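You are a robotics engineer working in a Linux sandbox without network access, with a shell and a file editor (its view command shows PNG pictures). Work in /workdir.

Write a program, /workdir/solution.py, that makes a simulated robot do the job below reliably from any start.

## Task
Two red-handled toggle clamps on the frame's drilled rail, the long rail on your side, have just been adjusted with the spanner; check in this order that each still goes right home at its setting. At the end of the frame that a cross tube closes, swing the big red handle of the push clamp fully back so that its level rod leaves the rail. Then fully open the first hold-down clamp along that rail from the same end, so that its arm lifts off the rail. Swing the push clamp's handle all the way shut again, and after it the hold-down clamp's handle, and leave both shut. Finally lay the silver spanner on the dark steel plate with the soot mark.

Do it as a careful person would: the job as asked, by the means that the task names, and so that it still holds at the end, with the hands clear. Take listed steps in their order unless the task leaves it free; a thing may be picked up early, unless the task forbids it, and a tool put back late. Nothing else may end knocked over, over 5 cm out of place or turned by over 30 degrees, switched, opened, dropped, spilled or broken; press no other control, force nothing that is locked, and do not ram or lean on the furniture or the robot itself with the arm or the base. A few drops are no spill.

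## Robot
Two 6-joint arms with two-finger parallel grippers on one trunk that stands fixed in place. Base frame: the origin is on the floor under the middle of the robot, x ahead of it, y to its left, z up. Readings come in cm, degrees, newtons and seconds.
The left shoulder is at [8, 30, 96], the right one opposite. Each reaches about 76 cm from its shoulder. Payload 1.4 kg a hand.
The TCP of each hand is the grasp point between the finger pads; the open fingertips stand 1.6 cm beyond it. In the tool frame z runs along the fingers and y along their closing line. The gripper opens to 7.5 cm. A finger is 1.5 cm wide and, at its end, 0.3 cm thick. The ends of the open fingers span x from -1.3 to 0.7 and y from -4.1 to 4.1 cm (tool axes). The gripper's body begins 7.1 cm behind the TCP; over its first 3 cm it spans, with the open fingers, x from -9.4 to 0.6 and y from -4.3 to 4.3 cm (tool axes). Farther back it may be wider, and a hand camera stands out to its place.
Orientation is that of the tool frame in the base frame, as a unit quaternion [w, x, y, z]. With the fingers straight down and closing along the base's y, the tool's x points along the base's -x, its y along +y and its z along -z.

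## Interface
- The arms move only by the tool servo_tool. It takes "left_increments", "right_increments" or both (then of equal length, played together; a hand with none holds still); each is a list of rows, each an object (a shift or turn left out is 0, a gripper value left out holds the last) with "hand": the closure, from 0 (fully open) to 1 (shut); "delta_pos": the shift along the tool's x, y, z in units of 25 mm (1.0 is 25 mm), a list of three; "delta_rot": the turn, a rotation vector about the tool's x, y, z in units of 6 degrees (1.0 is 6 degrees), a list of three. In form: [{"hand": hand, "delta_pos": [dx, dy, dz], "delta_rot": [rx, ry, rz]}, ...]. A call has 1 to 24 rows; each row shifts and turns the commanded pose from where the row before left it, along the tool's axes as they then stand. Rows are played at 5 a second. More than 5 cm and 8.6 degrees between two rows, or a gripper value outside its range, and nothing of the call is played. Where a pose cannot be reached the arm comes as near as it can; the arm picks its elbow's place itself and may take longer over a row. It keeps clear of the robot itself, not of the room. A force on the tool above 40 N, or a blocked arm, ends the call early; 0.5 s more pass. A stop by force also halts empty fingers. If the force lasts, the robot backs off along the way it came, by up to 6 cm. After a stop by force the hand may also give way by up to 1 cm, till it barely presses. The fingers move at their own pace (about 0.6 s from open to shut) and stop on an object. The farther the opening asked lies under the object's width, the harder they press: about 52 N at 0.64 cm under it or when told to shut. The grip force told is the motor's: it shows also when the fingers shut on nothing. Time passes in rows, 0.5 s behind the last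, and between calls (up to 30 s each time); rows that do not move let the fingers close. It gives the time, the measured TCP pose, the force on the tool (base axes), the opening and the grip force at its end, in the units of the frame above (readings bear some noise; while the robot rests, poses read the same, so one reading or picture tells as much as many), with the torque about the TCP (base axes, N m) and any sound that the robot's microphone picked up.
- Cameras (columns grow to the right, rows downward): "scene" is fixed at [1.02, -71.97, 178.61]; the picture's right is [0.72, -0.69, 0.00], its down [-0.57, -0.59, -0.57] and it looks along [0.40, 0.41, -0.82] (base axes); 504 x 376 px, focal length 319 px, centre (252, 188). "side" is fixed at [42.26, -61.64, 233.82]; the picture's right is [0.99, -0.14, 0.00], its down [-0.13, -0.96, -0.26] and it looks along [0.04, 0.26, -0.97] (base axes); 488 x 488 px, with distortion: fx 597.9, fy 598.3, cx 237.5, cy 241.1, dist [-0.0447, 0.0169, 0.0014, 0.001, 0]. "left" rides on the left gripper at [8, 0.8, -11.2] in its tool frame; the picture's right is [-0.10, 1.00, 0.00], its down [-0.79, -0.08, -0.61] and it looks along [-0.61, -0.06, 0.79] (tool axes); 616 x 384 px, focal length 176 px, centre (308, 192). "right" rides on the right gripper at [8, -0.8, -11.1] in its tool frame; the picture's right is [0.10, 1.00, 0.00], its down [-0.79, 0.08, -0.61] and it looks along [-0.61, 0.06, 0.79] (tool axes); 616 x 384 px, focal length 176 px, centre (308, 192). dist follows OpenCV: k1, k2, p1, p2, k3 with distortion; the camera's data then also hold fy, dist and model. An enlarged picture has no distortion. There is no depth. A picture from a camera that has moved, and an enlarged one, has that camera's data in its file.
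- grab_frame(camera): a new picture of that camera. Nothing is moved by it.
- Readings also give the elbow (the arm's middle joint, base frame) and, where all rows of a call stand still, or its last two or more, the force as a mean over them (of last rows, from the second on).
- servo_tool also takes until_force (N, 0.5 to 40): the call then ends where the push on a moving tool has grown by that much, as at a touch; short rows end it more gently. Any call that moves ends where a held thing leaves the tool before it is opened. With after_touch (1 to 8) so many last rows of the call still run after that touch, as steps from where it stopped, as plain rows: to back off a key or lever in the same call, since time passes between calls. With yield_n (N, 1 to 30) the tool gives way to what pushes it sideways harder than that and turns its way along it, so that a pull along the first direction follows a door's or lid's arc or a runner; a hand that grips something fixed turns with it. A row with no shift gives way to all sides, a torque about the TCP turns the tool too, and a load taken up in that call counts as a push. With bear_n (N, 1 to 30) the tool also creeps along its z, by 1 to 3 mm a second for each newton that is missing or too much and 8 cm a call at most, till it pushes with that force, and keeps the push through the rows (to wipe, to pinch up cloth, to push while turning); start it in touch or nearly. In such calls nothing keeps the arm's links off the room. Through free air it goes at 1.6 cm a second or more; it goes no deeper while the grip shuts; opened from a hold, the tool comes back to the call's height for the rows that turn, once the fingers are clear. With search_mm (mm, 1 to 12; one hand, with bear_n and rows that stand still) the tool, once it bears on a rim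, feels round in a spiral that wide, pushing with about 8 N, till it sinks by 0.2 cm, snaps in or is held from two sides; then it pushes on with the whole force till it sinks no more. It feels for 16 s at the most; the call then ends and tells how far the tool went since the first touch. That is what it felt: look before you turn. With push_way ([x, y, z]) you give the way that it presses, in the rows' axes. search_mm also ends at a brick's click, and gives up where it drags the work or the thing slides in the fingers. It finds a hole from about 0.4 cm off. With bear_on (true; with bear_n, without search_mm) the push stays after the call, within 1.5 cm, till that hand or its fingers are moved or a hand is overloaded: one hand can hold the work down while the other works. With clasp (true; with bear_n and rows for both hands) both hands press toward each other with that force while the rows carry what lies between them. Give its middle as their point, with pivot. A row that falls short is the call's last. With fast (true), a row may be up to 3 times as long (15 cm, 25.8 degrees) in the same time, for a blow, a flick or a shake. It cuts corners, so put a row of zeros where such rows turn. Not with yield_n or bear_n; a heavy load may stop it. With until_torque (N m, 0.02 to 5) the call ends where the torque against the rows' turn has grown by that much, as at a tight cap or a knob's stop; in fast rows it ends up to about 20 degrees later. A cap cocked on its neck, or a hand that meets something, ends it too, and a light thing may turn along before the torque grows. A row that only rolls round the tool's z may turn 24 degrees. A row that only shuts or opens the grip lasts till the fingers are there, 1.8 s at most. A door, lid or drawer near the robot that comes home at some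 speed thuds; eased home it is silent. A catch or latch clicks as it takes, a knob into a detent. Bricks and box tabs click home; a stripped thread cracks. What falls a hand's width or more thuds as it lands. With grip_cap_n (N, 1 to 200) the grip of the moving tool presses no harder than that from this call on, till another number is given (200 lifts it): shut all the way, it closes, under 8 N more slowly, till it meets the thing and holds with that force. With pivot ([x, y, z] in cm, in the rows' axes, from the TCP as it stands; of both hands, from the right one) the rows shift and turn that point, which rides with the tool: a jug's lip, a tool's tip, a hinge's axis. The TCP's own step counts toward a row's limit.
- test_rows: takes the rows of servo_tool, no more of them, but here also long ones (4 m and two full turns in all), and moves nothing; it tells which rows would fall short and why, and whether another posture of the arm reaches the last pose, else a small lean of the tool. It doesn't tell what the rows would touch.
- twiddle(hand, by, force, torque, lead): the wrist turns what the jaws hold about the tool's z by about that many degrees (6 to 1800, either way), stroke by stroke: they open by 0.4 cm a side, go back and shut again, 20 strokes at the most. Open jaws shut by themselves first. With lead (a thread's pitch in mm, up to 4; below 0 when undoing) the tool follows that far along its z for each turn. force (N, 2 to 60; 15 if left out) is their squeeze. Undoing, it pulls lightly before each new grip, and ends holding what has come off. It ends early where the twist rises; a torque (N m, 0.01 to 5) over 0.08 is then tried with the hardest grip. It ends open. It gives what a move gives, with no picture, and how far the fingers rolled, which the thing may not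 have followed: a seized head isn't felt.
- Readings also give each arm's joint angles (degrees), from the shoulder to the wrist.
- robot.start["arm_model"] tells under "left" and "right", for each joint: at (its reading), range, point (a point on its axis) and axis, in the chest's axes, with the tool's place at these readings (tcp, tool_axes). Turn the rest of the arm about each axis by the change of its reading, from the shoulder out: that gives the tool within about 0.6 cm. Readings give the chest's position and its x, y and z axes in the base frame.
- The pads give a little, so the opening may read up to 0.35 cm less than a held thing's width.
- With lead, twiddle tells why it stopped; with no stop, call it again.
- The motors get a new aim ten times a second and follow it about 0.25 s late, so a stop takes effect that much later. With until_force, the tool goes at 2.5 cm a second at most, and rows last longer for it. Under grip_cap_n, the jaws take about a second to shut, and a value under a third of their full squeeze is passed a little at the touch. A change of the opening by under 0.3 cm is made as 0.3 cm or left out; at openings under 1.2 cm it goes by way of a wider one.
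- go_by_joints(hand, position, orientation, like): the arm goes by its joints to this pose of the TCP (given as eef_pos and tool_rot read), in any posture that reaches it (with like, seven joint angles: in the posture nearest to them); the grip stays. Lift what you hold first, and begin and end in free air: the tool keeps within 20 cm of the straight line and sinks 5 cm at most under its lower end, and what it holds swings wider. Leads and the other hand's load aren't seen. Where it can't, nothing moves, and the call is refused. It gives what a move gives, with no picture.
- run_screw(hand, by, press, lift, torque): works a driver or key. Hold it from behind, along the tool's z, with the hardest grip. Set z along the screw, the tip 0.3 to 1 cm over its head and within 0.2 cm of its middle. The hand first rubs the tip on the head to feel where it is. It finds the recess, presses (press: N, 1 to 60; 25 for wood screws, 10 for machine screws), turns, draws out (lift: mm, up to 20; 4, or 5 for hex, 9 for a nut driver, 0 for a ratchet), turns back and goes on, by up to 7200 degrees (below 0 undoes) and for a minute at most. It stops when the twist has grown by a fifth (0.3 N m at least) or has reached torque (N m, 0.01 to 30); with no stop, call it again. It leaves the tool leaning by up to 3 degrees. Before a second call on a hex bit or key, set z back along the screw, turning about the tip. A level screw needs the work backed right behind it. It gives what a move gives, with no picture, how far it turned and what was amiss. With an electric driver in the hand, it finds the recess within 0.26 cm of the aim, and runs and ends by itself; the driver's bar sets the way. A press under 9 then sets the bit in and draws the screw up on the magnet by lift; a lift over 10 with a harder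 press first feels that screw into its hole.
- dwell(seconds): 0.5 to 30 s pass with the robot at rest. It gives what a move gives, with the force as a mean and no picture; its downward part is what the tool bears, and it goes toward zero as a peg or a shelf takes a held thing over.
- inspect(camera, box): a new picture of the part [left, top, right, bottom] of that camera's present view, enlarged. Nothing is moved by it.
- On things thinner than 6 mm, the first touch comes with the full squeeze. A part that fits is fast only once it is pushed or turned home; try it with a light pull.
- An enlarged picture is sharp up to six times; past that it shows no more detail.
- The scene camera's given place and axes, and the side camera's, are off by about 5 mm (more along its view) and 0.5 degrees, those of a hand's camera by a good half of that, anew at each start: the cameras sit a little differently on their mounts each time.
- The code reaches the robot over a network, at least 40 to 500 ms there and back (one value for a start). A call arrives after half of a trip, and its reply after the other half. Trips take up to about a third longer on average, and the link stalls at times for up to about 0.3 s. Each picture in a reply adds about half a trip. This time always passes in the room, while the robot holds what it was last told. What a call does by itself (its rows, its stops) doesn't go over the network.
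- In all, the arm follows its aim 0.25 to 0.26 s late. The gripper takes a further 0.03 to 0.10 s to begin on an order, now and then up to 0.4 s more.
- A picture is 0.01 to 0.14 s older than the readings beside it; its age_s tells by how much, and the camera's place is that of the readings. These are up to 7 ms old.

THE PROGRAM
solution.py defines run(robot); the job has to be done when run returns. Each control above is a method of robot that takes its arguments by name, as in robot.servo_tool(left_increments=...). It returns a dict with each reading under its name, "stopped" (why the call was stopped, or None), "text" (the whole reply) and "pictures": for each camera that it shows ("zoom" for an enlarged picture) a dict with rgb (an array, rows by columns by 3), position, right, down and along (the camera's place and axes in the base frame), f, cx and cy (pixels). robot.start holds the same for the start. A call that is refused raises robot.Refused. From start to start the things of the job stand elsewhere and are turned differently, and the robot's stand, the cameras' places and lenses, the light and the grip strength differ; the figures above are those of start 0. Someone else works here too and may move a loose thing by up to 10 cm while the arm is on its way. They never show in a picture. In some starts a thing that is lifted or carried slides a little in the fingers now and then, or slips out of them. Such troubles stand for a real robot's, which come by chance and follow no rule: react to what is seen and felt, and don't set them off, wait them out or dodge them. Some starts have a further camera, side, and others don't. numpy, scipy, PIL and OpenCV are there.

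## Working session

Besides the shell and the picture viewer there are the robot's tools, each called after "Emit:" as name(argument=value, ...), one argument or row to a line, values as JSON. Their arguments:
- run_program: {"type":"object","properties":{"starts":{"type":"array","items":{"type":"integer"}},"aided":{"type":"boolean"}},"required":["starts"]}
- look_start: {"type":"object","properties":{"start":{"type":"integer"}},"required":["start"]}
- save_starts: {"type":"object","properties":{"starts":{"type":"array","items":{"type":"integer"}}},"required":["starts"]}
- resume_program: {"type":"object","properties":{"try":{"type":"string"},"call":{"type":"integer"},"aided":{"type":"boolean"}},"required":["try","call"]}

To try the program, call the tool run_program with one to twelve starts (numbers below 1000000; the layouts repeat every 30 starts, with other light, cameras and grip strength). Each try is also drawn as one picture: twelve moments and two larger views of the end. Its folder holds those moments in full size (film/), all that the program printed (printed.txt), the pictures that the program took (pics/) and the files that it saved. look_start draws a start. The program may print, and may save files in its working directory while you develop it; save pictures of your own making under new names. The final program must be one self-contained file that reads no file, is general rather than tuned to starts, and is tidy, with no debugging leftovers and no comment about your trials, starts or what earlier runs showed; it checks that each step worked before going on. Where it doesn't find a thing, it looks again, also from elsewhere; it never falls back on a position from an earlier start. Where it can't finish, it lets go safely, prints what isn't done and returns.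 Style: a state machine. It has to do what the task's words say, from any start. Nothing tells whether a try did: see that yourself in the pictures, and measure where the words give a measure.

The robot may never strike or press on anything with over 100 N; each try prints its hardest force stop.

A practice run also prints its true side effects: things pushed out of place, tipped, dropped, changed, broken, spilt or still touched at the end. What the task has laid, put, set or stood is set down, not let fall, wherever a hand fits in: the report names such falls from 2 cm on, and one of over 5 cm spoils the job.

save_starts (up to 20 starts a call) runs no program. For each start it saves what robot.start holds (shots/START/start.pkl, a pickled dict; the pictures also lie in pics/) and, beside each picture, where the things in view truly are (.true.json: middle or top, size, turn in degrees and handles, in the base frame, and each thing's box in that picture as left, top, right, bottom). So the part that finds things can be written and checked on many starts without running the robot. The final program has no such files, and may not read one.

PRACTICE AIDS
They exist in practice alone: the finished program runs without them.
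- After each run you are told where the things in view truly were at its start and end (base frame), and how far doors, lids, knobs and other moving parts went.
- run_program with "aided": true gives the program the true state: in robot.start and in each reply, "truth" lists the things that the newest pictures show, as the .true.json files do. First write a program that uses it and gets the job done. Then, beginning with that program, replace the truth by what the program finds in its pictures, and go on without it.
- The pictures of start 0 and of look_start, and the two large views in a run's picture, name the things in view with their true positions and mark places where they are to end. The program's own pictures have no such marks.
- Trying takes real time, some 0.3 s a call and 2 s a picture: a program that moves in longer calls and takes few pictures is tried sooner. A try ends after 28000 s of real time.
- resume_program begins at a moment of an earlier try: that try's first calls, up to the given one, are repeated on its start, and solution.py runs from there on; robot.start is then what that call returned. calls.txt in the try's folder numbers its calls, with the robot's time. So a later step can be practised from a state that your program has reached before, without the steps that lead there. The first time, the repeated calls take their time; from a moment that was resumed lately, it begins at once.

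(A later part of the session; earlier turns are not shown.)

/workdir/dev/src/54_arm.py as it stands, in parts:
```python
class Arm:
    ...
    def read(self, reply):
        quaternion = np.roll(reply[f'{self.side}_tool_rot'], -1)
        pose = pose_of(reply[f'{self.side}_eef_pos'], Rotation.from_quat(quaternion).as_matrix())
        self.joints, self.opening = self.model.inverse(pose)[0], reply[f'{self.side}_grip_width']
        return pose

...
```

Emit:
run_program(
  starts=[60017,63018,66019,69020,72022,75023,78024,81027,84028,87029],
)

```text
start 60017: the program ran to its end; ended at 360 s after 240 calls; force stops 0; side effects: none; picture: runs/029_start60017/film.png
truly, at the start (base frame, cm): near push clamp middle [55.7, -27.6, 95.4], turned to -0.0 degrees (shut 0.0, open 115.0); drilled rail near clamp middle [56.3, 0.4, 96.2], turned to -0.0 degrees (shut 0.0, open 62.0); spanner middle [22.9, -46.4, 76.5], turned -41.0 degrees; wide test plate middle [56.8, -42.2, 76.2], turned -7.0 degrees; far push clamp middle [55.7, 24.8, 95.4], turned to -0.0 degrees (shut 0.0, open 115.0); near push clamp plunger middle [58.4, -27.6, 91.2], slid to 0.04 (shut 0.0, open 3.0); far push clamp plunger middle [58.4, 24.8, 91.2], slid to 0.04 (shut 0.0, open 3.0); drilled rail far clamp middle [56.3, 50.6, 96.2], turned to -0.0 degrees (shut 0.0, open 62.0); drilled steel rail middle [66.6, 45.5, 91.0], turned 0.0 degrees; drilled rail far clamp bar middle [65.4, 50.6, 96.7], turned to 0.0 degrees (shut 0.0, open 90.0); rubber mallet middle [22.0, -66.0, 78.9], turned 0.0 degrees; long flat bar middle [49.0, -66.0, 76.3], turned -3.0 degrees; plain cross tube middle [78.6, 24.8, 91.0], turned 0.0 degrees; end tube clamp bar middle [78.0, -25.0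, 96.2], turned to 0.0 degrees (shut 0.0, open 90.0); drilled rail near clamp bar middle [65.1, 0.4, 96.2], turned to 0.0 degrees (shut 0.0, open 90.0); cross tube clamp bar middle [78.8, 27.0, 96.2], turned to 0.0 degrees (shut 0.0, open 90.0)
truly, at the end (base frame, cm): near push clamp middle [55.7, -27.6, 95.4], turned to -0.0 degrees (shut 0.0, open 115.0); drilled rail near clamp middle [56.3, 0.4, 96.2], turned to -0.0 degrees (shut 0.0, open 62.0); spanner middle [57.4, -41.8, 76.7], turned -119.0 degrees; wide test plate middle [56.8, -42.2, 76.2], turned -7.0 degrees; degreaser spray trigger middle [3.1, -58.5, 94.0], turned to -0.0 degrees (shut 0.0, open 20.0); drilled rail far clamp middle [56.3, 50.6, 96.2], turned to -0.0 degrees (shut 0.0, open 62.0); anti-spatter spray trigger middle [-5.1, -48.0, 94.0], turned to -0.0 degrees (shut 0.0, open 20.0); far push clamp middle [55.7, 24.8, 95.4], turned to -0.0 degrees (shut 0.0, open 115.0); rubber mallet middle [22.0, -66.0, 78.9], turned 0.0 degrees; drilled rail far clamp bar middle [65.4, 50.6, 96.7], turned to 0.0 degrees (shut 0.0, open 90.0); degreaser spray middle [0.0, -58.5, 87.2], turned -180.0 degrees; far push clamp plunger middle [58.4, 24.8, 91.2], slid to 0.04 (shut 0.0, open 3.0); tape measure middle [3.0, -48.0, 79.3], turned 30.0 degrees; drilled steel rail middle [66.6, 45.6, 91.0], turned 0.0 degrees
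truly, parts that move: near push clamp turns from 0 (shut) to 115 (open) degrees: -0 at the start, -0 to 115 on the way, -0 at the end; drilled rail near clamp turns from 0 (shut) to 62 (open) degrees: -0 at the start, -0 to 62 on the way, -0 at the end; far push clamp turns from 0 (shut) to 115 (open) degrees: -0 at the start, -0 to -0 on the way, -0 at the end; near push clamp plunger slides from 0 (shut) to 30 (open) mm: 0.4 at the start, 0.4 to 30 on the way, 0.4 at the end; far push clamp plunger slides from 0 (shut) to 30 (open) mm: 0.4 at the start, 0.4 to 0.4 on the way, 0.4 at the end; drilled rail far clamp turns from 0 (shut) to 62 (open) degrees: -0 at the start, -0 to -0 on the way, -0 at the end; drilled rail far clamp bar turns from 0 (shut) to 90 (open) degrees: 0 at the start, 0 to 0 on the way, 0 at the end; end tube clamp bar turns from 0 (shut) to 90 (open) degrees: 0 at the start, 0 to 0 on the way, 0 at the end
Both clamps were opened fully and are shut again; the spanner lies on the plate.

start 63018: the program ran to its end; ended at 388 s after 248 calls; force stops 0; side effects: none; picture: runs/029_start63018/film.png
truly, at the start (base frame, cm): near push clamp middle [60.7, -27.6, 95.4], turned to -0.0 degrees (shut 0.0, open 115.0); drilled rail near clamp middle [61.3, 0.4, 96.2], turned to -0.0 degrees (shut 0.0, open 62.0); spanner middle [26.2, -47.9, 76.5], turned 125.0 degrees; wide test plate middle [58.8, -51.6, 76.2], turned 122.0 degrees; far push clamp middle [60.7, 24.8, 95.4], turned to -0.0 degrees (shut 0.0, open 115.0); near push clamp plunger middle [63.4, -27.6, 91.2], slid to 0.04 (shut 0.0, open 3.0); far push clamp plunger middle [63.4, 24.8, 91.2], slid to 0.04 (shut 0.0, open 3.0); drilled rail far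 clamp middle [61.3, 50.6, 96.2], turned to -0.0 degrees (shut 0.0, open 62.0); drilled steel rail middle [71.6, 45.5, 91.0], turned 0.0 degrees; rubber mallet middle [27.0, -66.0, 78.9], turned 0.0 degrees; tape measure middle [8.0, -48.0, 79.3], turned 30.0 degrees; drilled rail far clamp bar middle [70.4, 50.6, 96.7], turned to 0.0 degrees (shut 0.0, open 90.0); long flat bar middle [54.0, -66.0, 76.3], turned -3.0 degrees; degreaser spray trigger middle [8.1, -58.5, 94.0], turned to -0.0 degrees (shut 0.0, open 20.0); drilled rail near clamp bar middle [70.1, 0.4, 96.2], turned to 0.0 degrees (shut 0.0, open 90.0); anti-spatter spray trigger middle [-0.1, -48.0, 94.0], turned to -0.0 degrees (shut 0.0, open 20.0)
truly, at the end (base frame, cm): near push clamp middle [60.7, -27.6, 95.4], turned to -0.0 degrees (shut 0.0, open 115.0); drilled rail near clamp middle [61.3, 0.4, 96.2], turned to -0.0 degrees (shut 0.0, open 62.0); spanner middle [57.8, -51.8, 76.8], turned 133.0 degrees; wide test plate middle [58.8, -51.6, 76.2], turned 122.0 degrees; drilled rail far clamp middle [61.3, 50.6, 96.2], turned to -0.0 degrees (shut 0.0, open 62.0); near push clamp plunger middle [63.4, -27.6, 91.2], slid to 0.04 (shut 0.0, open 3.0); far push clamp middle [60.7, 24.8, 95.4], turned to -0.0 degrees (shut 0.0, open 115.0); anti-spatter spray trigger middle [-0.1, -48.0, 94.0], turned to -0.0 degrees (shut 0.0, open 20.0); degreaser spray trigger middle [8.1, -58.5, 94.0], turned to -0.0 degrees (shut 0.0, open 20.0); drilled rail far clamp bar middle [70.4, 50.6, 96.7], turned to 0.0 degrees (shut 0.0, open 90.0); far push clamp plunger middle [63.4, 24.8, 91.2], slid to 0.04 (shut 0.0, open 3.0)
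truly, parts that move: near push clamp turns from 0 (shut) to 115 (open) degrees: -0 at the start, -0 to 115 on the way, -0 at the end; drilled rail near clamp turns from 0 (shut) to 62 (open) degrees: -0 at the start, -0 to 62 on the way, -0 at the end; far push clamp turns from 0 (shut) to 115 (open) degrees: -0 at the start, -0 to -0 on the way, -0 at the end; near push clamp plunger slides from 0 (shut) to 30 (open) mm: 0.4 at the start, 0.4 to 30 on the way, 0.4 at the end; far push clamp plunger slides from 0 (shut) to 30 (open) mm: 0.4 at the start, 0.4 to 0.4 on the way, 0.4 at the end; drilled rail far clamp turns from 0 (shut) to 62 (open) degrees: -0 at the start, -0 to -0 on the way, -0 at the end; drilled rail far clamp bar turns from 0 (shut) to 90 (open) degrees: 0 at the start, 0 to 0 on the way, 0 at the end; degreaser spray trigger turns from 0 (shut) to 20 (open) degrees: -0 at the start, -0 to -0 on the way, -0 at the end
Both clamps were opened fully and are shut again; the spanner lies on the plate.

start 66019: the program ran to its end; ended at 351 s after 249 calls; force stops 0; side effects: none; picture: runs/029_start66019/film.png
truly, at the start (base frame, cm): near push clamp middle [60.7, -27.6, 95.4], turned to -0.0 degrees (shut 0.0, open 115.0); drilled rail near clamp middle [61.3, 0.4, 96.2], turned to -0.0 degrees (shut 0.0, open 62.0); spanner middle [27.9, -45.1, 76.5], turned -5.0 degrees; wide test plate middle [50.6, -54.2, 76.2], turned -96.0 degrees; far push clamp middle [60.7, 24.8, 95.4], turned to -0.0 degrees (shut 0.0, open 115.0); near push clamp plunger middle [63.4, -27.6, 91.2], slid to 0.04 (shut 0.0, open 3.0); far push clamp plunger middle [63.4, 24.8, 91.2], slid to 0.04 (shut 0.0, open 3.0); drilled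 rail far clamp middle [61.3, 50.6, 96.2], turned to -0.0 degrees (shut 0.0, open 62.0); drilled steel rail middle [71.6, 45.5, 91.0], turned 0.0 degrees; rubber mallet middle [27.0, -66.0, 78.9], turned 0.0 degrees; tape measure middle [8.0, -48.0, 79.3], turned 30.0 degrees; drilled rail far clamp bar middle [70.4, 50.6, 96.7], turned to 0.0 degrees (shut 0.0, open 90.0); long flat bar middle [54.0, -66.0, 76.3], turned -3.0 degrees; degreaser spray trigger middle [8.1, -58.5, 94.0], turned to -0.0 degrees (shut 0.0, open 20.0); drilled rail near clamp bar middle [70.1, 0.4, 96.2], turned to 0.0 degrees (shut 0.0, open 90.0); anti-spatter spray trigger middle [-0.1, -48.0, 94.0], turned to -0.0 degrees (shut 0.0, open 20.0)
truly, at the end (base frame, cm): near push clamp middle [60.7, -27.6, 95.4], turned to -0.0 degrees (shut 0.0, open 115.0); drilled rail near clamp middle [61.3, 0.4, 96.2], turned to -0.0 degrees (shut 0.0, open 62.0); spanner middle [50.4, -53.8, 76.9], turned 74.0 degrees; wide test plate middle [50.5, -54.2, 76.2], turned -96.0 degrees; drilled rail far clamp middle [61.3, 50.6, 96.2], turned to -0.0 degrees (shut 0.0, open 62.0); near push clamp plunger middle [63.4, -27.6, 91.2], slid to 0.04 (shut 0.0, open 3.0); far push clamp middle [60.7, 24.8, 95.4], turned to -0.0 degrees (shut 0.0, open 115.0); anti-spatter spray trigger middle [-0.1, -48.0, 94.0], turned to -0.0 degrees (shut 0.0, open 20.0); degreaser spray trigger middle [8.1, -58.5, 94.0], turned to -0.0 degrees (shut 0.0, open 20.0)
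truly, parts that move: near push clamp turns from 0 (shut) to 115 (open) degrees: -0 at the start, -0 to 115 on the way, -0 at the end; drilled rail near clamp turns from 0 (shut) to 62 (open) degrees: -0 at the start, -0 to 62 on the way, -0 at the end; far push clamp turns from 0 (shut) to 115 (open) degrees: -0 at the start, -0 to -0 on the way, -0 at the end; near push clamp plunger slides from 0 (shut) to 30 (open) mm: 0.4 at the start, 0.4 to 30 on the way, 0.4 at the end; far push clamp plunger slides from 0 (shut) to 30 (open) mm: 0.4 at the start, 0.4 to 0.4 on the way, 0.4 at the end; drilled rail far clamp turns from 0 (shut) to 62 (open) degrees: -0 at the start, -0 to -0 on the way, -0 at the end; drilled rail far clamp bar turns from 0 (shut) to 90 (open) degrees: 0 at the start, 0 to 0 on the way, 0 at the end; degreaser spray trigger turns from 0 (shut) to 20 (open) degrees: -0 at the start, -0 to -0 on the way, -0 at the end
Both clamps were opened fully and are shut again; the spanner lies on the plate.

start 69020: the program ran to its end; ended at 410 s after 246 calls; force stops 1, the hardest at 40 N; side effects: none; picture: runs/029_start69020/film.png
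truly, at the start (base frame, cm): near push clamp middle [60.7, -32.6, 95.4], turned to -0.0 degrees (shut 0.0, open 115.0); drilled rail near clamp middle [61.3, -4.6, 96.2], turned to -0.0 degrees (shut 0.0, open 62.0); spanner middle [29.8, -52.2, 76.5], turned 48.0 degrees; wide test plate middle [64.3, -54.5, 76.2], turned 160.0 degrees; near push clamp plunger middle [63.4, -32.6, 91.2], slid to 0.04 (shut 0.0, open 3.0); far push clamp middle [60.7, 19.8, 95.4], turned to -0.0 degrees (shut 0.0, open 115.0); far push clamp plunger middle [63.4, 19.8, 91.2], slid to 0.04 (shut 0.0, open 3.0); drilled rail far clamp middle [61.3, 45.6, 96.2], turned to -0.0 degrees (shut 0.0, open 62.0); drilled steel rail middle [71.6, 40.5, 91.0], turned 0.0 degrees; drilled rail far clamp bar middle [70.4, 45.6, 96.7], turned to 0.0 degrees (shut 0.0, open 90.0); tape measure middle [8.0, -53.0, 79.3], turned 30.0 degrees; drilled rail near clamp bar middle [70.1, -4.6, 96.2], turned to 0.0 degrees (shut 0.0, open 90.0); rubber mallet middle [27.0, -71.0, 78.9], turned 0.0 degrees; end tube clamp bar middle [83.0, -30.0, 96.2], turned to 0.0 degrees (shut 0.0, open 90.0); cross tube clamp middle [83.8, 30.8, 96.2], turned to -0.0 degrees (shut 0.0, open 62.0); long flat bar middle [54.0, -71.0, 76.3], turned -3.0 degrees
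truly, at the end (base frame, cm): near push clamp middle [60.7, -32.6, 95.4], turned to -0.0 degrees (shut 0.0, open 115.0); drilled rail near clamp middle [61.3, -4.6, 96.2], turned to -0.0 degrees (shut 0.0, open 62.0); spanner middle [63.4, -54.8, 76.8], turned 149.0 degrees; wide test plate middle [64.3, -54.5, 76.2], turned 160.0 degrees; anti-spatter spray trigger middle [-0.1, -53.0, 94.0], turned to -0.0 degrees (shut 0.0, open 20.0); drilled rail far clamp middle [61.3, 45.6, 96.2], turned to -0.0 degrees (shut 0.0, open 62.0); degreaser spray middle [5.0, -63.5, 87.2], turned -180.0 degrees; tape measure middle [8.0, -53.0, 79.3], turned 30.0 degrees; anti-spatter spray middle [-3.0, -54.0, 87.2], turned -160.0 degrees; rubber mallet middle [27.0, -71.0, 78.9], turned 0.0 degrees; far push clamp middle [60.7, 19.8, 95.4], turned to -0.0 degrees (shut 0.0, open 115.0); drilled rail far clamp bar middle [70.4, 45.6, 96.7], turned to 0.0 degrees (shut 0.0, open 90.0)
truly, parts that move: near push clamp turns from 0 (shut) to 115 (open) degrees: -0 at the start, -0 to 115 on the way, -0 at the end; drilled rail near clamp turns from 0 (shut) to 62 (open) degrees: -0 at the start, -0 to 62 on the way, -0 at the end; near push clamp plunger slides from 0 (shut) to 30 (open) mm: 0.4 at the start, 0.4 to 30 on the way, 0.4 at the end; far push clamp turns from 0 (shut) to 115 (open) degrees: -0 at the start, -0 to -0 on the way, -0 at the end; far push clamp plunger slides from 0 (shut) to 30 (open) mm: 0.4 at the start, 0.4 to 0.4 on the way, 0.4 at the end; drilled rail far clamp turns from 0 (shut) to 62 (open) degrees: -0 at the start, -0 to -0 on the way, -0 at the end; drilled rail far clamp bar turns from 0 (shut) to 90 (open) degrees: 0 at the start, 0 to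 0 on the way, 0 at the end; drilled rail near clamp bar turns from 0 (shut) to 90 (open) degrees: 0 at the start, 0 to 90 on the way, 0 at the end
Both clamps were opened fully and are shut again; the spanner lies on the plate.

start 72022: the program ran to its end; ended at 569 s after 367 calls; force stops 1, the hardest at 40 N; side effects: none; picture: runs/029_start72022/film.png
truly, at the start (base frame, cm): near push clamp middle [60.7, -27.6, 95.4], turned to -0.0 degrees (shut 0.0, open 115.0); drilled rail near clamp middle [61.3, 0.4, 96.2], turned to -0.0 degrees (shut 0.0, open 62.0); spanner middle [22.1, -47.8, 76.5], turned -131.0 degrees; wide test plate middle [63.1, -50.7, 76.2], turned -10.0 degrees; far push clamp middle [60.7, 24.8, 95.4], turned to -0.0 degrees (shut 0.0, open 115.0); near push clamp plunger middle [63.4, -27.6, 91.2], slid to 0.04 (shut 0.0, open 3.0); far push clamp plunger middle [63.4, 24.8, 91.2], slid to 0.04 (shut 0.0, open 3.0); drilled rail far clamp middle [61.3, 50.6, 96.2], turned to -0.0 degrees (shut 0.0, open 62.0); drilled steel rail middle [71.6, 45.5, 91.0], turned 0.0 degrees; rubber mallet middle [27.0, -66.0, 78.9], turned 0.0 degrees; tape measure middle [8.0, -48.0, 79.3], turned 30.0 degrees; drilled rail far clamp bar middle [70.4, 50.6, 96.7], turned to 0.0 degrees (shut 0.0, open 90.0); long flat bar middle [54.0, -66.0, 76.3], turned -3.0 degrees; degreaser spray trigger middle [8.1, -58.5, 94.0], turned to -0.0 degrees (shut 0.0, open 20.0); drilled rail near clamp bar middle [70.1, 0.4, 96.2], turned to 0.0 degrees (shut 0.0, open 90.0); end tube clamp bar middle [83.0, -25.0, 96.2], turned to 0.0 degrees (shut 0.0, open 90.0)
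truly, at the end (base frame, cm): near push clamp middle [60.7, -27.6, 95.4], turned to -0.0 degrees (shut 0.0, open 115.0); drilled rail near clamp middle [61.3, 0.4, 96.2], turned to -0.0 degrees (shut 0.0, open 62.0); spanner middle [64.2, -51.3, 76.8], turned -19.0 degrees; wide test plate middle [63.1, -50.7, 76.2], turned -10.0 degrees; drilled rail far clamp middle [61.3, 50.6, 96.2], turned to -0.0 degrees (shut 0.0, open 62.0); near push clamp plunger middle [63.4, -27.6, 91.2], slid to 0.04 (shut 0.0, open 3.0); degreaser spray trigger middle [8.1, -58.5, 94.0], turned to -0.0 degrees (shut 0.0, open 20.0); anti-spatter spray trigger middle [-0.1, -48.0, 94.0], turned to -0.0 degrees (shut 0.0, open 20.0); far push clamp middle [60.7, 24.8, 95.4], turned to -0.0 degrees (shut 0.0, open 115.0); tape measure middle [8.0, -48.0, 79.3], turned 30.0 degrees
truly, parts that move: near push clamp turns from 0 (shut) to 115 (open) degrees: -0 at the start, -0 to 115 on the way, -0 at the end; drilled rail near clamp turns from 0 (shut) to 62 (open) degrees: -0 at the start, -0 to 62 on the way, -0 at the end; far push clamp turns from 0 (shut) to 115 (open) degrees: -0 at the start, -0 to -0 on the way, -0 at the end; near push clamp plunger slides from 0 (shut) to 30 (open) mm: 0.4 at the start, 0.4 to 30 on the way, 0.4 at the end; far push clamp plunger slides from 0 (shut) to 30 (open) mm: 0.4 at the start, 0.4 to 0.4 on the way, 0.4 at the end; drilled rail far clamp turns from 0 (shut) to 62 (open) degrees: -0 at the start, -0 to -0 on the way, -0 at the end; drilled rail far clamp bar turns from 0 (shut) to 90 (open) degrees: 0 at the start, 0 to 0 on the way, 0 at the end; degreaser spray trigger turns from 0 (shut) to 20 (open) degrees: -0 at the start, -0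 to -0 on the way, -0 at the end
While picking up the spanner: the fingers missed the spanner's shank
While picking up the spanner: the fingers missed the spanner's shank
While picking up the spanner: the fingers missed the spanner's shank
While picking up the spanner: the fingers missed the spanner's shank
Both clamps were opened fully and are shut again; the spanner lies on the plate.

start 75023: the program ran to its end; ended at 356 s after 240 calls; force stops 0; side effects: none; picture: runs/029_start75023/film.png
truly, at the start (base frame, cm): near push clamp middle [65.7, -27.6, 95.4], turned to -0.0 degrees (shut 0.0, open 115.0); drilled rail near clamp middle [66.3, 0.4, 96.2], turned to -0.0 degrees (shut 0.0, open 62.0); spanner middle [28.2, -48.2, 76.3], turned -107.0 degrees; wide test plate middle [70.2, -49.9, 76.2], turned 77.0 degrees; far push clamp middle [65.7, 24.8, 95.4], turned to -0.0 degrees (shut 0.0, open 115.0); far push clamp plunger middle [68.4, 24.8, 91.2], slid to 0.04 (shut 0.0, open 3.0); near push clamp plunger middle [68.4, -27.6, 91.2], slid to 0.04 (shut 0.0, open 3.0); tape measure middle [13.0, -48.0, 79.3], turned 30.0 degrees; drilled rail far clamp middle [66.3, 50.6, 96.2], turned to -0.0 degrees (shut 0.0, open 62.0); rubber mallet middle [32.0, -66.0, 78.9], turned 0.0 degrees; degreaser spray trigger middle [13.1, -58.5, 94.0], turned to -0.0 degrees (shut 0.0, open 20.0); anti-spatter spray trigger middle [4.9, -48.0, 94.0], turned to -0.0 degrees (shut 0.0, open 20.0); drilled steel rail middle [76.6, 45.5, 91.0], turned 0.0 degrees; degreaser spray middle [10.0, -58.5, 87.2], turned -180.0 degrees; drilled rail far clamp bar middle [75.4, 50.6, 96.7], turned to 0.0 degrees (shut 0.0, open 90.0); long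 flat bar middle [59.0, -66.0, 76.3], turned -3.0 degrees
truly, at the end (base frame, cm): near push clamp middle [65.7, -27.6, 95.4], turned to -0.0 degrees (shut 0.0, open 115.0); drilled rail near clamp middle [66.3, 0.4, 96.2], turned to -0.0 degrees (shut 0.0, open 62.0); spanner middle [70.2, -49.7, 76.7], turned -30.0 degrees; wide test plate middle [70.2, -49.9, 76.2], turned 77.0 degrees; anti-spatter spray trigger middle [4.9, -48.0, 94.0], turned to -0.0 degrees (shut 0.0, open 20.0); degreaser spray trigger middle [13.1, -58.5, 94.0], turned to -0.0 degrees (shut 0.0, open 20.0); drilled rail far clamp middle [66.3, 50.6, 96.2], turned to -0.0 degrees (shut 0.0, open 62.0); near push clamp plunger middle [68.4, -27.6, 91.2], slid to 0.04 (shut 0.0, open 3.0); far push clamp middle [65.7, 24.8, 95.4], turned to -0.0 degrees (shut 0.0, open 115.0); tape measure middle [13.0, -48.0, 79.3], turned 30.0 degrees
truly, parts that move: near push clamp turns from 0 (shut) to 115 (open) degrees: -0 at the start, -0 to 115 on the way, -0 at the end; drilled rail near clamp turns from 0 (shut) to 62 (open) degrees: -0 at the start, -0 to 62 on the way, -0 at the end; far push clamp turns from 0 (shut) to 115 (open) degrees: -0 at the start, -0 to -0 on the way, -0 at the end; far push clamp plunger slides from 0 (shut) to 30 (open) mm: 0.4 at the start, 0.4 to 0.4 on the way, 0.4 at the end; near push clamp plunger slides from 0 (shut) to 30 (open) mm: 0.4 at the start, 0.4 to 30 on the way, 0.4 at the end; drilled rail far clamp turns from 0 (shut) to 62 (open) degrees: -0 at the start, -0 to -0 on the way, -0 at the end; degreaser spray trigger turns from 0 (shut) to 20 (open) degrees: -0 at the start, -0 to -0 on the way, -0 at the end; anti-spatter spray trigger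 turns from 0 (shut) to 20 (open) degrees: -0 at the start, -0 to -0 on the way, -0 at the end
Both clamps were opened fully and are shut again; the spanner lies on the plate.

start 78024: the program ran to its end; ended at 412 s after 254 calls; force stops 0; side effects: none; picture: runs/029_start78024/film.png
truly, at the start (base frame, cm): near push clamp middle [60.7, -27.6, 95.4], turned to -0.0 degrees (shut 0.0, open 115.0); drilled rail near clamp middle [61.3, 0.4, 96.2], turned to -0.0 degrees (shut 0.0, open 62.0); spanner middle [34.6, -47.3, 76.4], turned 60.0 degrees; wide test plate middle [61.6, -46.1, 76.2], turned 137.0 degrees; far push clamp middle [60.7, 24.8, 95.4], turned to -0.0 degrees (shut 0.0, open 115.0); near push clamp plunger middle [63.4, -27.6, 91.2], slid to 0.04 (shut 0.0, open 3.0); far push clamp plunger middle [63.4, 24.8, 91.2], slid to 0.04 (shut 0.0, open 3.0); drilled rail far clamp middle [61.3, 50.6, 96.2], turned to -0.0 degrees (shut 0.0, open 62.0); drilled steel rail middle [71.6, 45.5, 91.0], turned 0.0 degrees; rubber mallet middle [27.0, -66.0, 78.9], turned 0.0 degrees; drilled rail far clamp bar middle [70.4, 50.6, 96.7], turned to 0.0 degrees (shut 0.0, open 90.0); long flat bar middle [54.0, -66.0, 76.3], turned -3.0 degrees; degreaser spray trigger middle [8.1, -58.5, 94.0], turned to -0.0 degrees (shut 0.0, open 20.0); drilled rail near clamp bar middle [70.1, 0.4, 96.2], turned to 0.0 degrees (shut 0.0, open 90.0); anti-spatter spray trigger middle [-0.1, -48.0, 94.0], turned to -0.0 degrees (shut 0.0, open 20.0); end tube clamp bar middle [83.0, -25.0, 96.2], turned to 0.0 degrees (shut 0.0, open 90.0)
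truly, at the end (base frame, cm): near push clamp middle [60.7, -27.6, 95.4], turned to -0.0 degrees (shut 0.0, open 115.0); drilled rail near clamp middle [61.3, 0.4, 96.2], turned to -0.0 degrees (shut 0.0, open 62.0); spanner middle [60.9, -46.4, 76.7], turned 138.0 degrees; wide test plate middle [61.6, -46.1, 76.2], turned 137.0 degrees; drilled rail far clamp middle [61.3, 50.6, 96.2], turned to -0.0 degrees (shut 0.0, open 62.0); near push clamp plunger middle [63.4, -27.6, 91.2], slid to 0.04 (shut 0.0, open 3.0); far push clamp middle [60.7, 24.8, 95.4], turned to -0.0 degrees (shut 0.0, open 115.0); degreaser spray trigger middle [8.1, -58.5, 94.0], turned to -0.0 degrees (shut 0.0, open 20.0); anti-spatter spray trigger middle [-0.1, -48.0, 94.0], turned to -0.0 degrees (shut 0.0, open 20.0); drilled rail far clamp bar middle [70.4, 50.6, 96.7], turned to 0.0 degrees (shut 0.0, open 90.0)
truly, parts that move: near push clamp turns from 0 (shut) to 115 (open) degrees: -0 at the start, -0 to 115 on the way, -0 at the end; drilled rail near clamp turns from 0 (shut) to 62 (open) degrees: -0 at the start, -0 to 62 on the way, -0 at the end; far push clamp turns from 0 (shut) to 115 (open) degrees: -0 at the start, -0 to -0 on the way, -0 at the end; near push clamp plunger slides from 0 (shut) to 30 (open) mm: 0.4 at the start, 0.4 to 30 on the way, 0.4 at the end; far push clamp plunger slides from 0 (shut) to 30 (open) mm: 0.4 at the start, 0.4 to 0.4 on the way, 0.4 at the end; drilled rail far clamp turns from 0 (shut) to 62 (open) degrees: -0 at the start, -0 to -0 on the way, -0 at the end; drilled rail far clamp bar turns from 0 (shut) to 90 (open) degrees: 0 at the start, 0 to 0 on the way, 0 at the end; degreaser spray trigger turns from 0 (shut) to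 20 (open) degrees: -0 at the start, -0 to -0 on the way, -0 at the end
Both clamps were opened fully and are shut again; the spanner lies on the plate.

start 81027: the program ran to its end; ended at 370 s after 247 calls; force stops 0; side effects: none; picture: runs/029_start81027/film.png
truly, at the start (base frame, cm): near push clamp middle [65.7, -27.6, 95.4], turned to -0.0 degrees (shut 0.0, open 115.0); drilled rail near clamp middle [66.3, 0.4, 96.2], turned to -0.0 degrees (shut 0.0, open 62.0); spanner middle [28.7, -48.2, 76.4], turned 108.0 degrees; wide test plate middle [62.7, -51.4, 76.2], turned -9.0 degrees; far push clamp middle [65.7, 24.8, 95.4], turned to -0.0 degrees (shut 0.0, open 115.0); near push clamp plunger middle [68.4, -27.6, 91.2], slid to 0.04 (shut 0.0, open 3.0); far push clamp plunger middle [68.4, 24.8, 91.2], slid to 0.04 (shut 0.0, open 3.0); tape measure middle [13.0, -48.0, 79.3], turned 30.0 degrees; drilled rail far clamp middle [66.3, 50.6, 96.2], turned to -0.0 degrees (shut 0.0, open 62.0); rubber mallet middle [32.0, -66.0, 78.9], turned 0.0 degrees; degreaser spray trigger middle [13.1, -58.5, 94.0], turned to -0.0 degrees (shut 0.0, open 20.0); anti-spatter spray trigger middle [4.9, -48.0, 94.0], turned to -0.0 degrees (shut 0.0, open 20.0); drilled steel rail middle [76.6, 45.5, 91.0], turned 0.0 degrees; degreaser spray middle [10.0, -58.5, 87.2], turned -180.0 degrees; drilled rail far clamp bar middle [75.4, 50.6, 96.7], turned to 0.0 degrees (shut 0.0, open 90.0); long flat bar middle [59.0, -66.0, 76.3], turned -3.0 degrees
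truly, at the end (base frame, cm): near push clamp middle [65.7, -27.6, 95.4], turned to -0.0 degrees (shut 0.0, open 115.0); drilled rail near clamp middle [66.3, 0.4, 96.2], turned to -0.0 degrees (shut 0.0, open 62.0); spanner middle [62.1, -51.1, 76.8], turned 161.0 degrees; wide test plate middle [62.7, -51.4, 76.2], turned -9.0 degrees; degreaser spray trigger middle [13.1, -58.5, 94.0], turned to -0.0 degrees (shut 0.0, open 20.0); anti-spatter spray trigger middle [4.9, -48.0, 94.0], turned to -0.0 degrees (shut 0.0, open 20.0); tape measure middle [13.0, -48.0, 79.3], turned 30.0 degrees; drilled rail far clamp middle [66.3, 50.6, 96.2], turned to -0.0 degrees (shut 0.0, open 62.0); near push clamp plunger middle [68.4, -27.6, 91.2], slid to 0.04 (shut 0.0, open 3.0); degreaser spray middle [10.0, -58.5, 87.2], turned -180.0 degrees
truly, parts that move: near push clamp turns from 0 (shut) to 115 (open) degrees: -0 at the start, -0 to 115 on the way, -0 at the end; drilled rail near clamp turns from 0 (shut) to 62 (open) degrees: -0 at the start, -0 to 62 on the way, -0 at the end; far push clamp turns from 0 (shut) to 115 (open) degrees: -0 at the start, -0 to -0 on the way, -0 at the end; near push clamp plunger slides from 0 (shut) to 30 (open) mm: 0.4 at the start, 0.4 to 30 on the way, 0.4 at the end; far push clamp plunger slides from 0 (shut) to 30 (open) mm: 0.4 at the start, 0.4 to 0.4 on the way, 0.4 at the end; drilled rail far clamp turns from 0 (shut) to 62 (open) degrees: -0 at the start, -0 to -0 on the way, -0 at the end; degreaser spray trigger turns from 0 (shut) to 20 (open) degrees: -0 at the start, -0 to -0 on the way, -0 at the end; anti-spatter spray trigger turns from 0 (shut) to 20 (open) degrees: -0 at the start, -0 to -0 on the way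, -0 at the end
Both clamps were opened fully and are shut again; the spanner lies on the plate.

start 84028: the program ran to its end; ended at 518 s after 301 calls; force stops 0; side effects: none; picture: runs/029_start84028/film.png
truly, at the start (base frame, cm): near push clamp middle [65.7, -27.6, 95.4], turned to -0.0 degrees (shut 0.0, open 115.0); drilled rail near clamp middle [66.3, 0.4, 96.2], turned to -0.0 degrees (shut 0.0, open 62.0); spanner middle [37.6, -52.6, 76.5], turned -159.0 degrees; wide test plate middle [67.4, -51.4, 76.2], turned 15.0 degrees; far push clamp middle [65.7, 24.8, 95.4], turned to -0.0 degrees (shut 0.0, open 115.0); near push clamp plunger middle [68.4, -27.6, 91.2], slid to 0.04 (shut 0.0, open 3.0); far push clamp plunger middle [68.4, 24.8, 91.2], slid to 0.04 (shut 0.0, open 3.0); tape measure middle [13.0, -48.0, 79.3], turned 30.0 degrees; drilled rail far clamp middle [66.3, 50.6, 96.2], turned to -0.0 degrees (shut 0.0, open 62.0); rubber mallet middle [32.0, -66.0, 78.9], turned 0.0 degrees; degreaser spray trigger middle [13.1, -58.5, 94.0], turned to -0.0 degrees (shut 0.0, open 20.0); anti-spatter spray trigger middle [4.9, -48.0, 94.0], turned to -0.0 degrees (shut 0.0, open 20.0); drilled steel rail middle [76.6, 45.5, 91.0], turned 0.0 degrees; degreaser spray middle [10.0, -58.5, 87.2], turned -180.0 degrees; drilled rail far clamp bar middle [75.4, 50.6, 96.7], turned to 0.0 degrees (shut 0.0, open 90.0); long flat bar middle [59.0, -66.0, 76.3], turned -3.0 degrees
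truly, at the end (base frame, cm): near push clamp middle [65.7, -27.6, 95.4], turned to -0.0 degrees (shut 0.0, open 115.0); drilled rail near clamp middle [66.3, 0.4, 96.2], turned to -0.0 degrees (shut 0.0, open 62.0); spanner middle [66.3, -51.4, 76.8], turned 175.0 degrees; wide test plate middle [67.4, -51.4, 76.2], turned 15.0 degrees; degreaser spray trigger middle [13.1, -58.5, 94.0], turned to -0.0 degrees (shut 0.0, open 20.0); anti-spatter spray trigger middle [4.9, -48.0, 94.0], turned to -0.0 degrees (shut 0.0, open 20.0); degreaser spray middle [10.0, -58.5, 87.2], turned -180.0 degrees; tape measure middle [13.0, -48.0, 79.3], turned 30.0 degrees; anti-spatter spray middle [2.0, -49.0, 87.2], turned -160.0 degrees; drilled rail far clamp middle [66.3, 50.6, 96.2], turned to -0.0 degrees (shut 0.0, open 62.0); rubber mallet middle [32.0, -66.0, 78.9], turned 0.0 degrees
truly, parts that move: near push clamp turns from 0 (shut) to 115 (open) degrees: -0 at the start, -0 to 115 on the way, -0 at the end; drilled rail near clamp turns from 0 (shut) to 62 (open) degrees: -0 at the start, -0 to 62 on the way, -0 at the end; far push clamp turns from 0 (shut) to 115 (open) degrees: -0 at the start, -0 to -0 on the way, -0 at the end; near push clamp plunger slides from 0 (shut) to 30 (open) mm: 0.4 at the start, 0.4 to 30 on the way, 0.4 at the end; far push clamp plunger slides from 0 (shut) to 30 (open) mm: 0.4 at the start, 0.4 to 0.4 on the way, 0.4 at the end; drilled rail far clamp turns from 0 (shut) to 62 (open) degrees: -0 at the start, -0 to -0 on the way, -0 at the end; degreaser spray trigger turns from 0 (shut) to 20 (open) degrees: -0 at the start, -0 to -0 on the way, -0 at the end; anti-spatter spray trigger turns from 0 (shut) to 20 (open) degrees: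 -0 at the start, -0 to -0 on the way, -0 at the end
While picking up the spanner: the fingers hold the spanner at the wrong place
Both clamps were opened fully and are shut again; the spanner lies on the plate.

start 87029: the program ran to its end; ended at 387 s after 251 calls; force stops 0; side effects: none; picture: runs/029_start87029/film.png
truly, at the start (base frame, cm): near push clamp middle [65.7, -32.6, 95.4], turned to -0.0 degrees (shut 0.0, open 115.0); drilled rail near clamp middle [66.3, -4.6, 96.2], turned to -0.0 degrees (shut 0.0, open 62.0); spanner middle [29.6, -55.3, 76.5], turned -148.0 degrees; wide test plate middle [67.1, -50.0, 76.2], turned 109.0 degrees; far push clamp middle [65.7, 19.8, 95.4], turned to -0.0 degrees (shut 0.0, open 115.0); near push clamp plunger middle [68.4, -32.6, 91.2], slid to 0.04 (shut 0.0, open 3.0); far push clamp plunger middle [68.4, 19.8, 91.2], slid to 0.04 (shut 0.0, open 3.0); drilled rail far clamp middle [66.3, 45.6, 96.2], turned to -0.0 degrees (shut 0.0, open 62.0); tape measure middle [13.0, -53.0, 79.3], turned 30.0 degrees; drilled steel rail middle [76.6, 40.5, 91.0], turned 0.0 degrees; drilled rail far clamp bar middle [75.4, 45.6, 96.7], turned to 0.0 degrees (shut 0.0, open 90.0); rubber mallet middle [32.0, -71.0, 78.9], turned 0.0 degrees; anti-spatter spray trigger middle [4.9, -53.0, 94.0], turned to -0.0 degrees (shut 0.0, open 20.0); degreaser spray trigger middle [13.1, -63.5, 94.0], turned to -0.0 degrees (shut 0.0, open 20.0); drilled rail near clamp bar middle [75.1, -4.6, 96.2], turned to 0.0 degrees (shut 0.0, open 90.0)
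truly, at the end (base frame, cm): near push clamp middle [65.7, -32.6, 95.4], turned to -0.0 degrees (shut 0.0, open 115.0); drilled rail near clamp middle [66.3, -4.6, 96.2], turned to -0.0 degrees (shut 0.0, open 62.0); spanner middle [68.1, -51.1, 76.8], turned -41.0 degrees; wide test plate middle [67.1, -50.0, 76.2], turned 109.0 degrees; degreaser spray trigger middle [13.1, -63.5, 94.0], turned to -0.0 degrees (shut 0.0, open 20.0); anti-spatter spray trigger middle [4.9, -53.0, 94.0], turned to -0.0 degrees (shut 0.0, open 20.0); drilled rail far clamp middle [66.3, 45.6, 96.2], turned to -0.0 degrees (shut 0.0, open 62.0); tape measure middle [13.0, -53.0, 79.3], turned 30.0 degrees; degreaser spray middle [10.0, -63.5, 87.2], turned -180.0 degrees; anti-spatter spray middle [2.0, -54.0, 87.2], turned -160.0 degrees
truly, parts that move: near push clamp turns from 0 (shut) to 115 (open) degrees: -0 at the start, -0 to 115 on the way, -0 at the end; drilled rail near clamp turns from 0 (shut) to 62 (open) degrees: -0 at the start, -0 to 62 on the way, -0 at the end; far push clamp turns from 0 (shut) to 115 (open) degrees: -0 at the start, -0 to -0 on the way, -0 at the end; near push clamp plunger slides from 0 (shut) to 30 (open) mm: 0.4 at the start, 0.4 to 30 on the way, 0.4 at the end; far push clamp plunger slides from 0 (shut) to 30 (open) mm: 0.4 at the start, 0.4 to 0.4 on the way, 0.4 at the end; drilled rail far clamp turns from 0 (shut) to 62 (open) degrees: -0 at the start, -0 to -0 on the way, -0 at the end; drilled rail far clamp bar turns from 0 (shut) to 90 (open) degrees: 0 at the start, 0 to 0 on the way, 0 at the end; anti-spatter spray trigger turns from 0 (shut) to 20 (open) degrees: -0 at the start, -0 to -0 on the way, -0 at the end
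Both clamps were opened fully and are shut again; the spanner lies on the plate.
```

```bash
cd /workdir/runs; for d in 028_* 029_*; do echo "$d $(wc -l < $d/calls.txt)"; python3 - "$d" <<'E'
import sys
L=open(sys.argv[1]+'/calls.txt').read().splitlines()
s=''
for l in L:
    w=l.split()
    s+={'s':'.','g':'G','i':'i'}.get(w[-1][0],'?')
print('   ',s[-170:])
E
done; head -5 029_start72022/calls.txt; cat 029_start72022/printed.txt; ls 029_start72022 029_start72022/pics | head -100
```

```text
028_start30005 279
    .ii..Gi.......................ii..Gi.................................ii..Gi.....................ii...Gi..............iiii..Gi..ii.Gi..G..........G................Gi.Gi...
028_start33021 291
    .....................ii....Gi......................................ii...Gi.....................ii...Gi.............iiii..Giii.Gi..G...............G................Gi.Gi..
028_start36026 290
    ..ii...Gi....................ii....Gi...............................ii...Gi.........................ii...Gi.............iiii.Giii.Gi..G..........G................Gi.Gi...
028_start39025 246
    .............ii..Gi.................ii...Gi.............................ii..Gi.....................ii...Gi.............iiii..Giii.Gi...G..........G................Gi.Gi..
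028_start42000 262
    ..ii...Gi....................ii..Gi................................ii..Gi.....................ii...Gi.............iiii..Gi..ii..Gi....G.........G.................Gi..Gi..
028_start45001 248
    ............ii..Gi...................ii..Gi...............................ii..Gi...................ii...Gi.............iiii.Gi.ii.Gi..G...........G................Gi.Gi..
028_start48003 302
    ...................ii..Gi.......................ii...Gi............iiii..Giii.Gi...G..........G......Gi.Gi...G.........G.....Gi..Gi...G..........G.................Gi.Gi..
028_start51008 249
    .........ii..Gi..................ii..Gi..............................ii..Gi.......................ii...Gi............iiii..Giii.Gi...G..........G.................Gi.Gi...
029_start60017 240
    ii...Gi............ii..Gi.................ii...Gi.............................ii..Gi..................ii...Gi............iiii..Giii.Gi..G.........G...............Gi.Gi...
029_start63018 248
    Gi............ii..Gi.....................ii...Gi..............................ii..Gi...................ii...Gi............iiii.Giii.Gi..G.........G................Gi.Gi..
029_start66019 249
    .........ii..Gi..................ii...Gi...............................ii..Gi.....................ii...Gi.............iiii..Giii.Gi..G...........G................Gi.Gi...
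029_start69020 246
    .........ii..Gi....................ii..Gi...............................ii..Gi.....................ii...Gi.............iiii..Gi.ii.Gi...G.........G................Gi.Gi..
029_start72022 367
    .iiii.Gi.ii.Gi...G..............Gi.Gi..G.Gi.Gi..G.................Gi..Gi...G...............Gi.Gi..G..............Gi.Gi..G.Gi.Giii.Gi....G.........G................Gi.Gi..
029_start75023 240
    .Gi............ii..Gi...................ii..Gi...............................ii..Gi...................ii...Gi............iiii.Giii.Gi..G........G.................Gi.Gi...
029_start78024 254
    ......ii..Gi...................ii..Gi...............................ii..Gi........................ii...Gi.............iiii.Giii..Gi....G...........G...............Gi.Gi..
029_start81027 247
    ...........ii..Gi...................ii..Gi...............................ii..Gi........................ii...Gi............iiii.Giii.Gi..G.........G................Gi.Gi..
029_start84028 301
    ...............ii..Gi...................ii...Gi..............iiii..Giii.Gi...G..........G.....Gi.Gi..G...........G...............Gi.Gi..G..........G...............Gi.Gi..
029_start87029 251
    ..........ii..Gi...................ii..Gi...............................ii..Gi.......................ii...Gi.............iiii.Giii..Gi...G.........G...............Gi.Gi..
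1 0.1 s inspect
2 0.2 s inspect
3 2.4 s servo_tool
4 5.3 s servo_tool
5 6.9 s servo_tool
While picking up the spanner: the fingers missed the spanner's shank
While picking up the spanner: the fingers missed the spanner's shank
While picking up the spanner: the fingers missed the spanner's shank
While picking up the spanner: the fingers missed the spanner's shank
Both clamps were opened fully and are shut again; the spanner lies on the plate.
029_start72022:
calls.txt
film
film.png
pics
printed.txt
solution.py

029_start72022/pics:
000_left.json
000_left.png
000_right.json
000_right.png
000_scene.json
000_scene.png
000_side.json
000_side.png
001_zoom.json
001_zoom.png
002_zoom.json
002_zoom.png
011_zoom.json
011_zoom.png
012_zoom.json
012_zoom.png
018_right.json
018_right.png
022_right.json
022_right.png
026_right.json
026_right.png
030_right.json
030_right.png
034_right.json
034_right.png
037_right.json
037_right.png
041_right.json
041_right.png
045_right.json
045_right.png
046_zoom.json
046_zoom.png
047_zoom.json
047_zoom.png
048_zoom.json
048_zoom.png
049_zoom.json
049_zoom.png
053_right.json
053_right.png
054_zoom.json
054_zoom.png
090_zoom.json
090_zoom.png
095_right.json
095_right.png
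096_zoom.json
096_zoom.png
112_zoom.json
112_zoom.png
113_zoom.json
113_zoom.png
116_right.json
116_right.png
117_zoom.json
117_zoom.png
139_zoom.json
139_zoom.png
140_zoom.json
140_zoom.png
144_right.json
144_right.png
145_zoom.json
145_zoom.png
183_zoom.json
183_zoom.png
187_right.json
187_right.png
188_zoom.json
188_zoom.png
212_zoom.json
212_zoom.png
213_zoom.json
213_zoom.png
217_right.json
217_right.png
218_zoom.json
218_zoom.png
233_zoom.json
233_zoom.png
234_zoom.json
234_zoom.png
235_zoom.json
235_zoom.png
236_zoom.json
236_zoom.png
238_right.json
238_right.png
239_zoom.json
```

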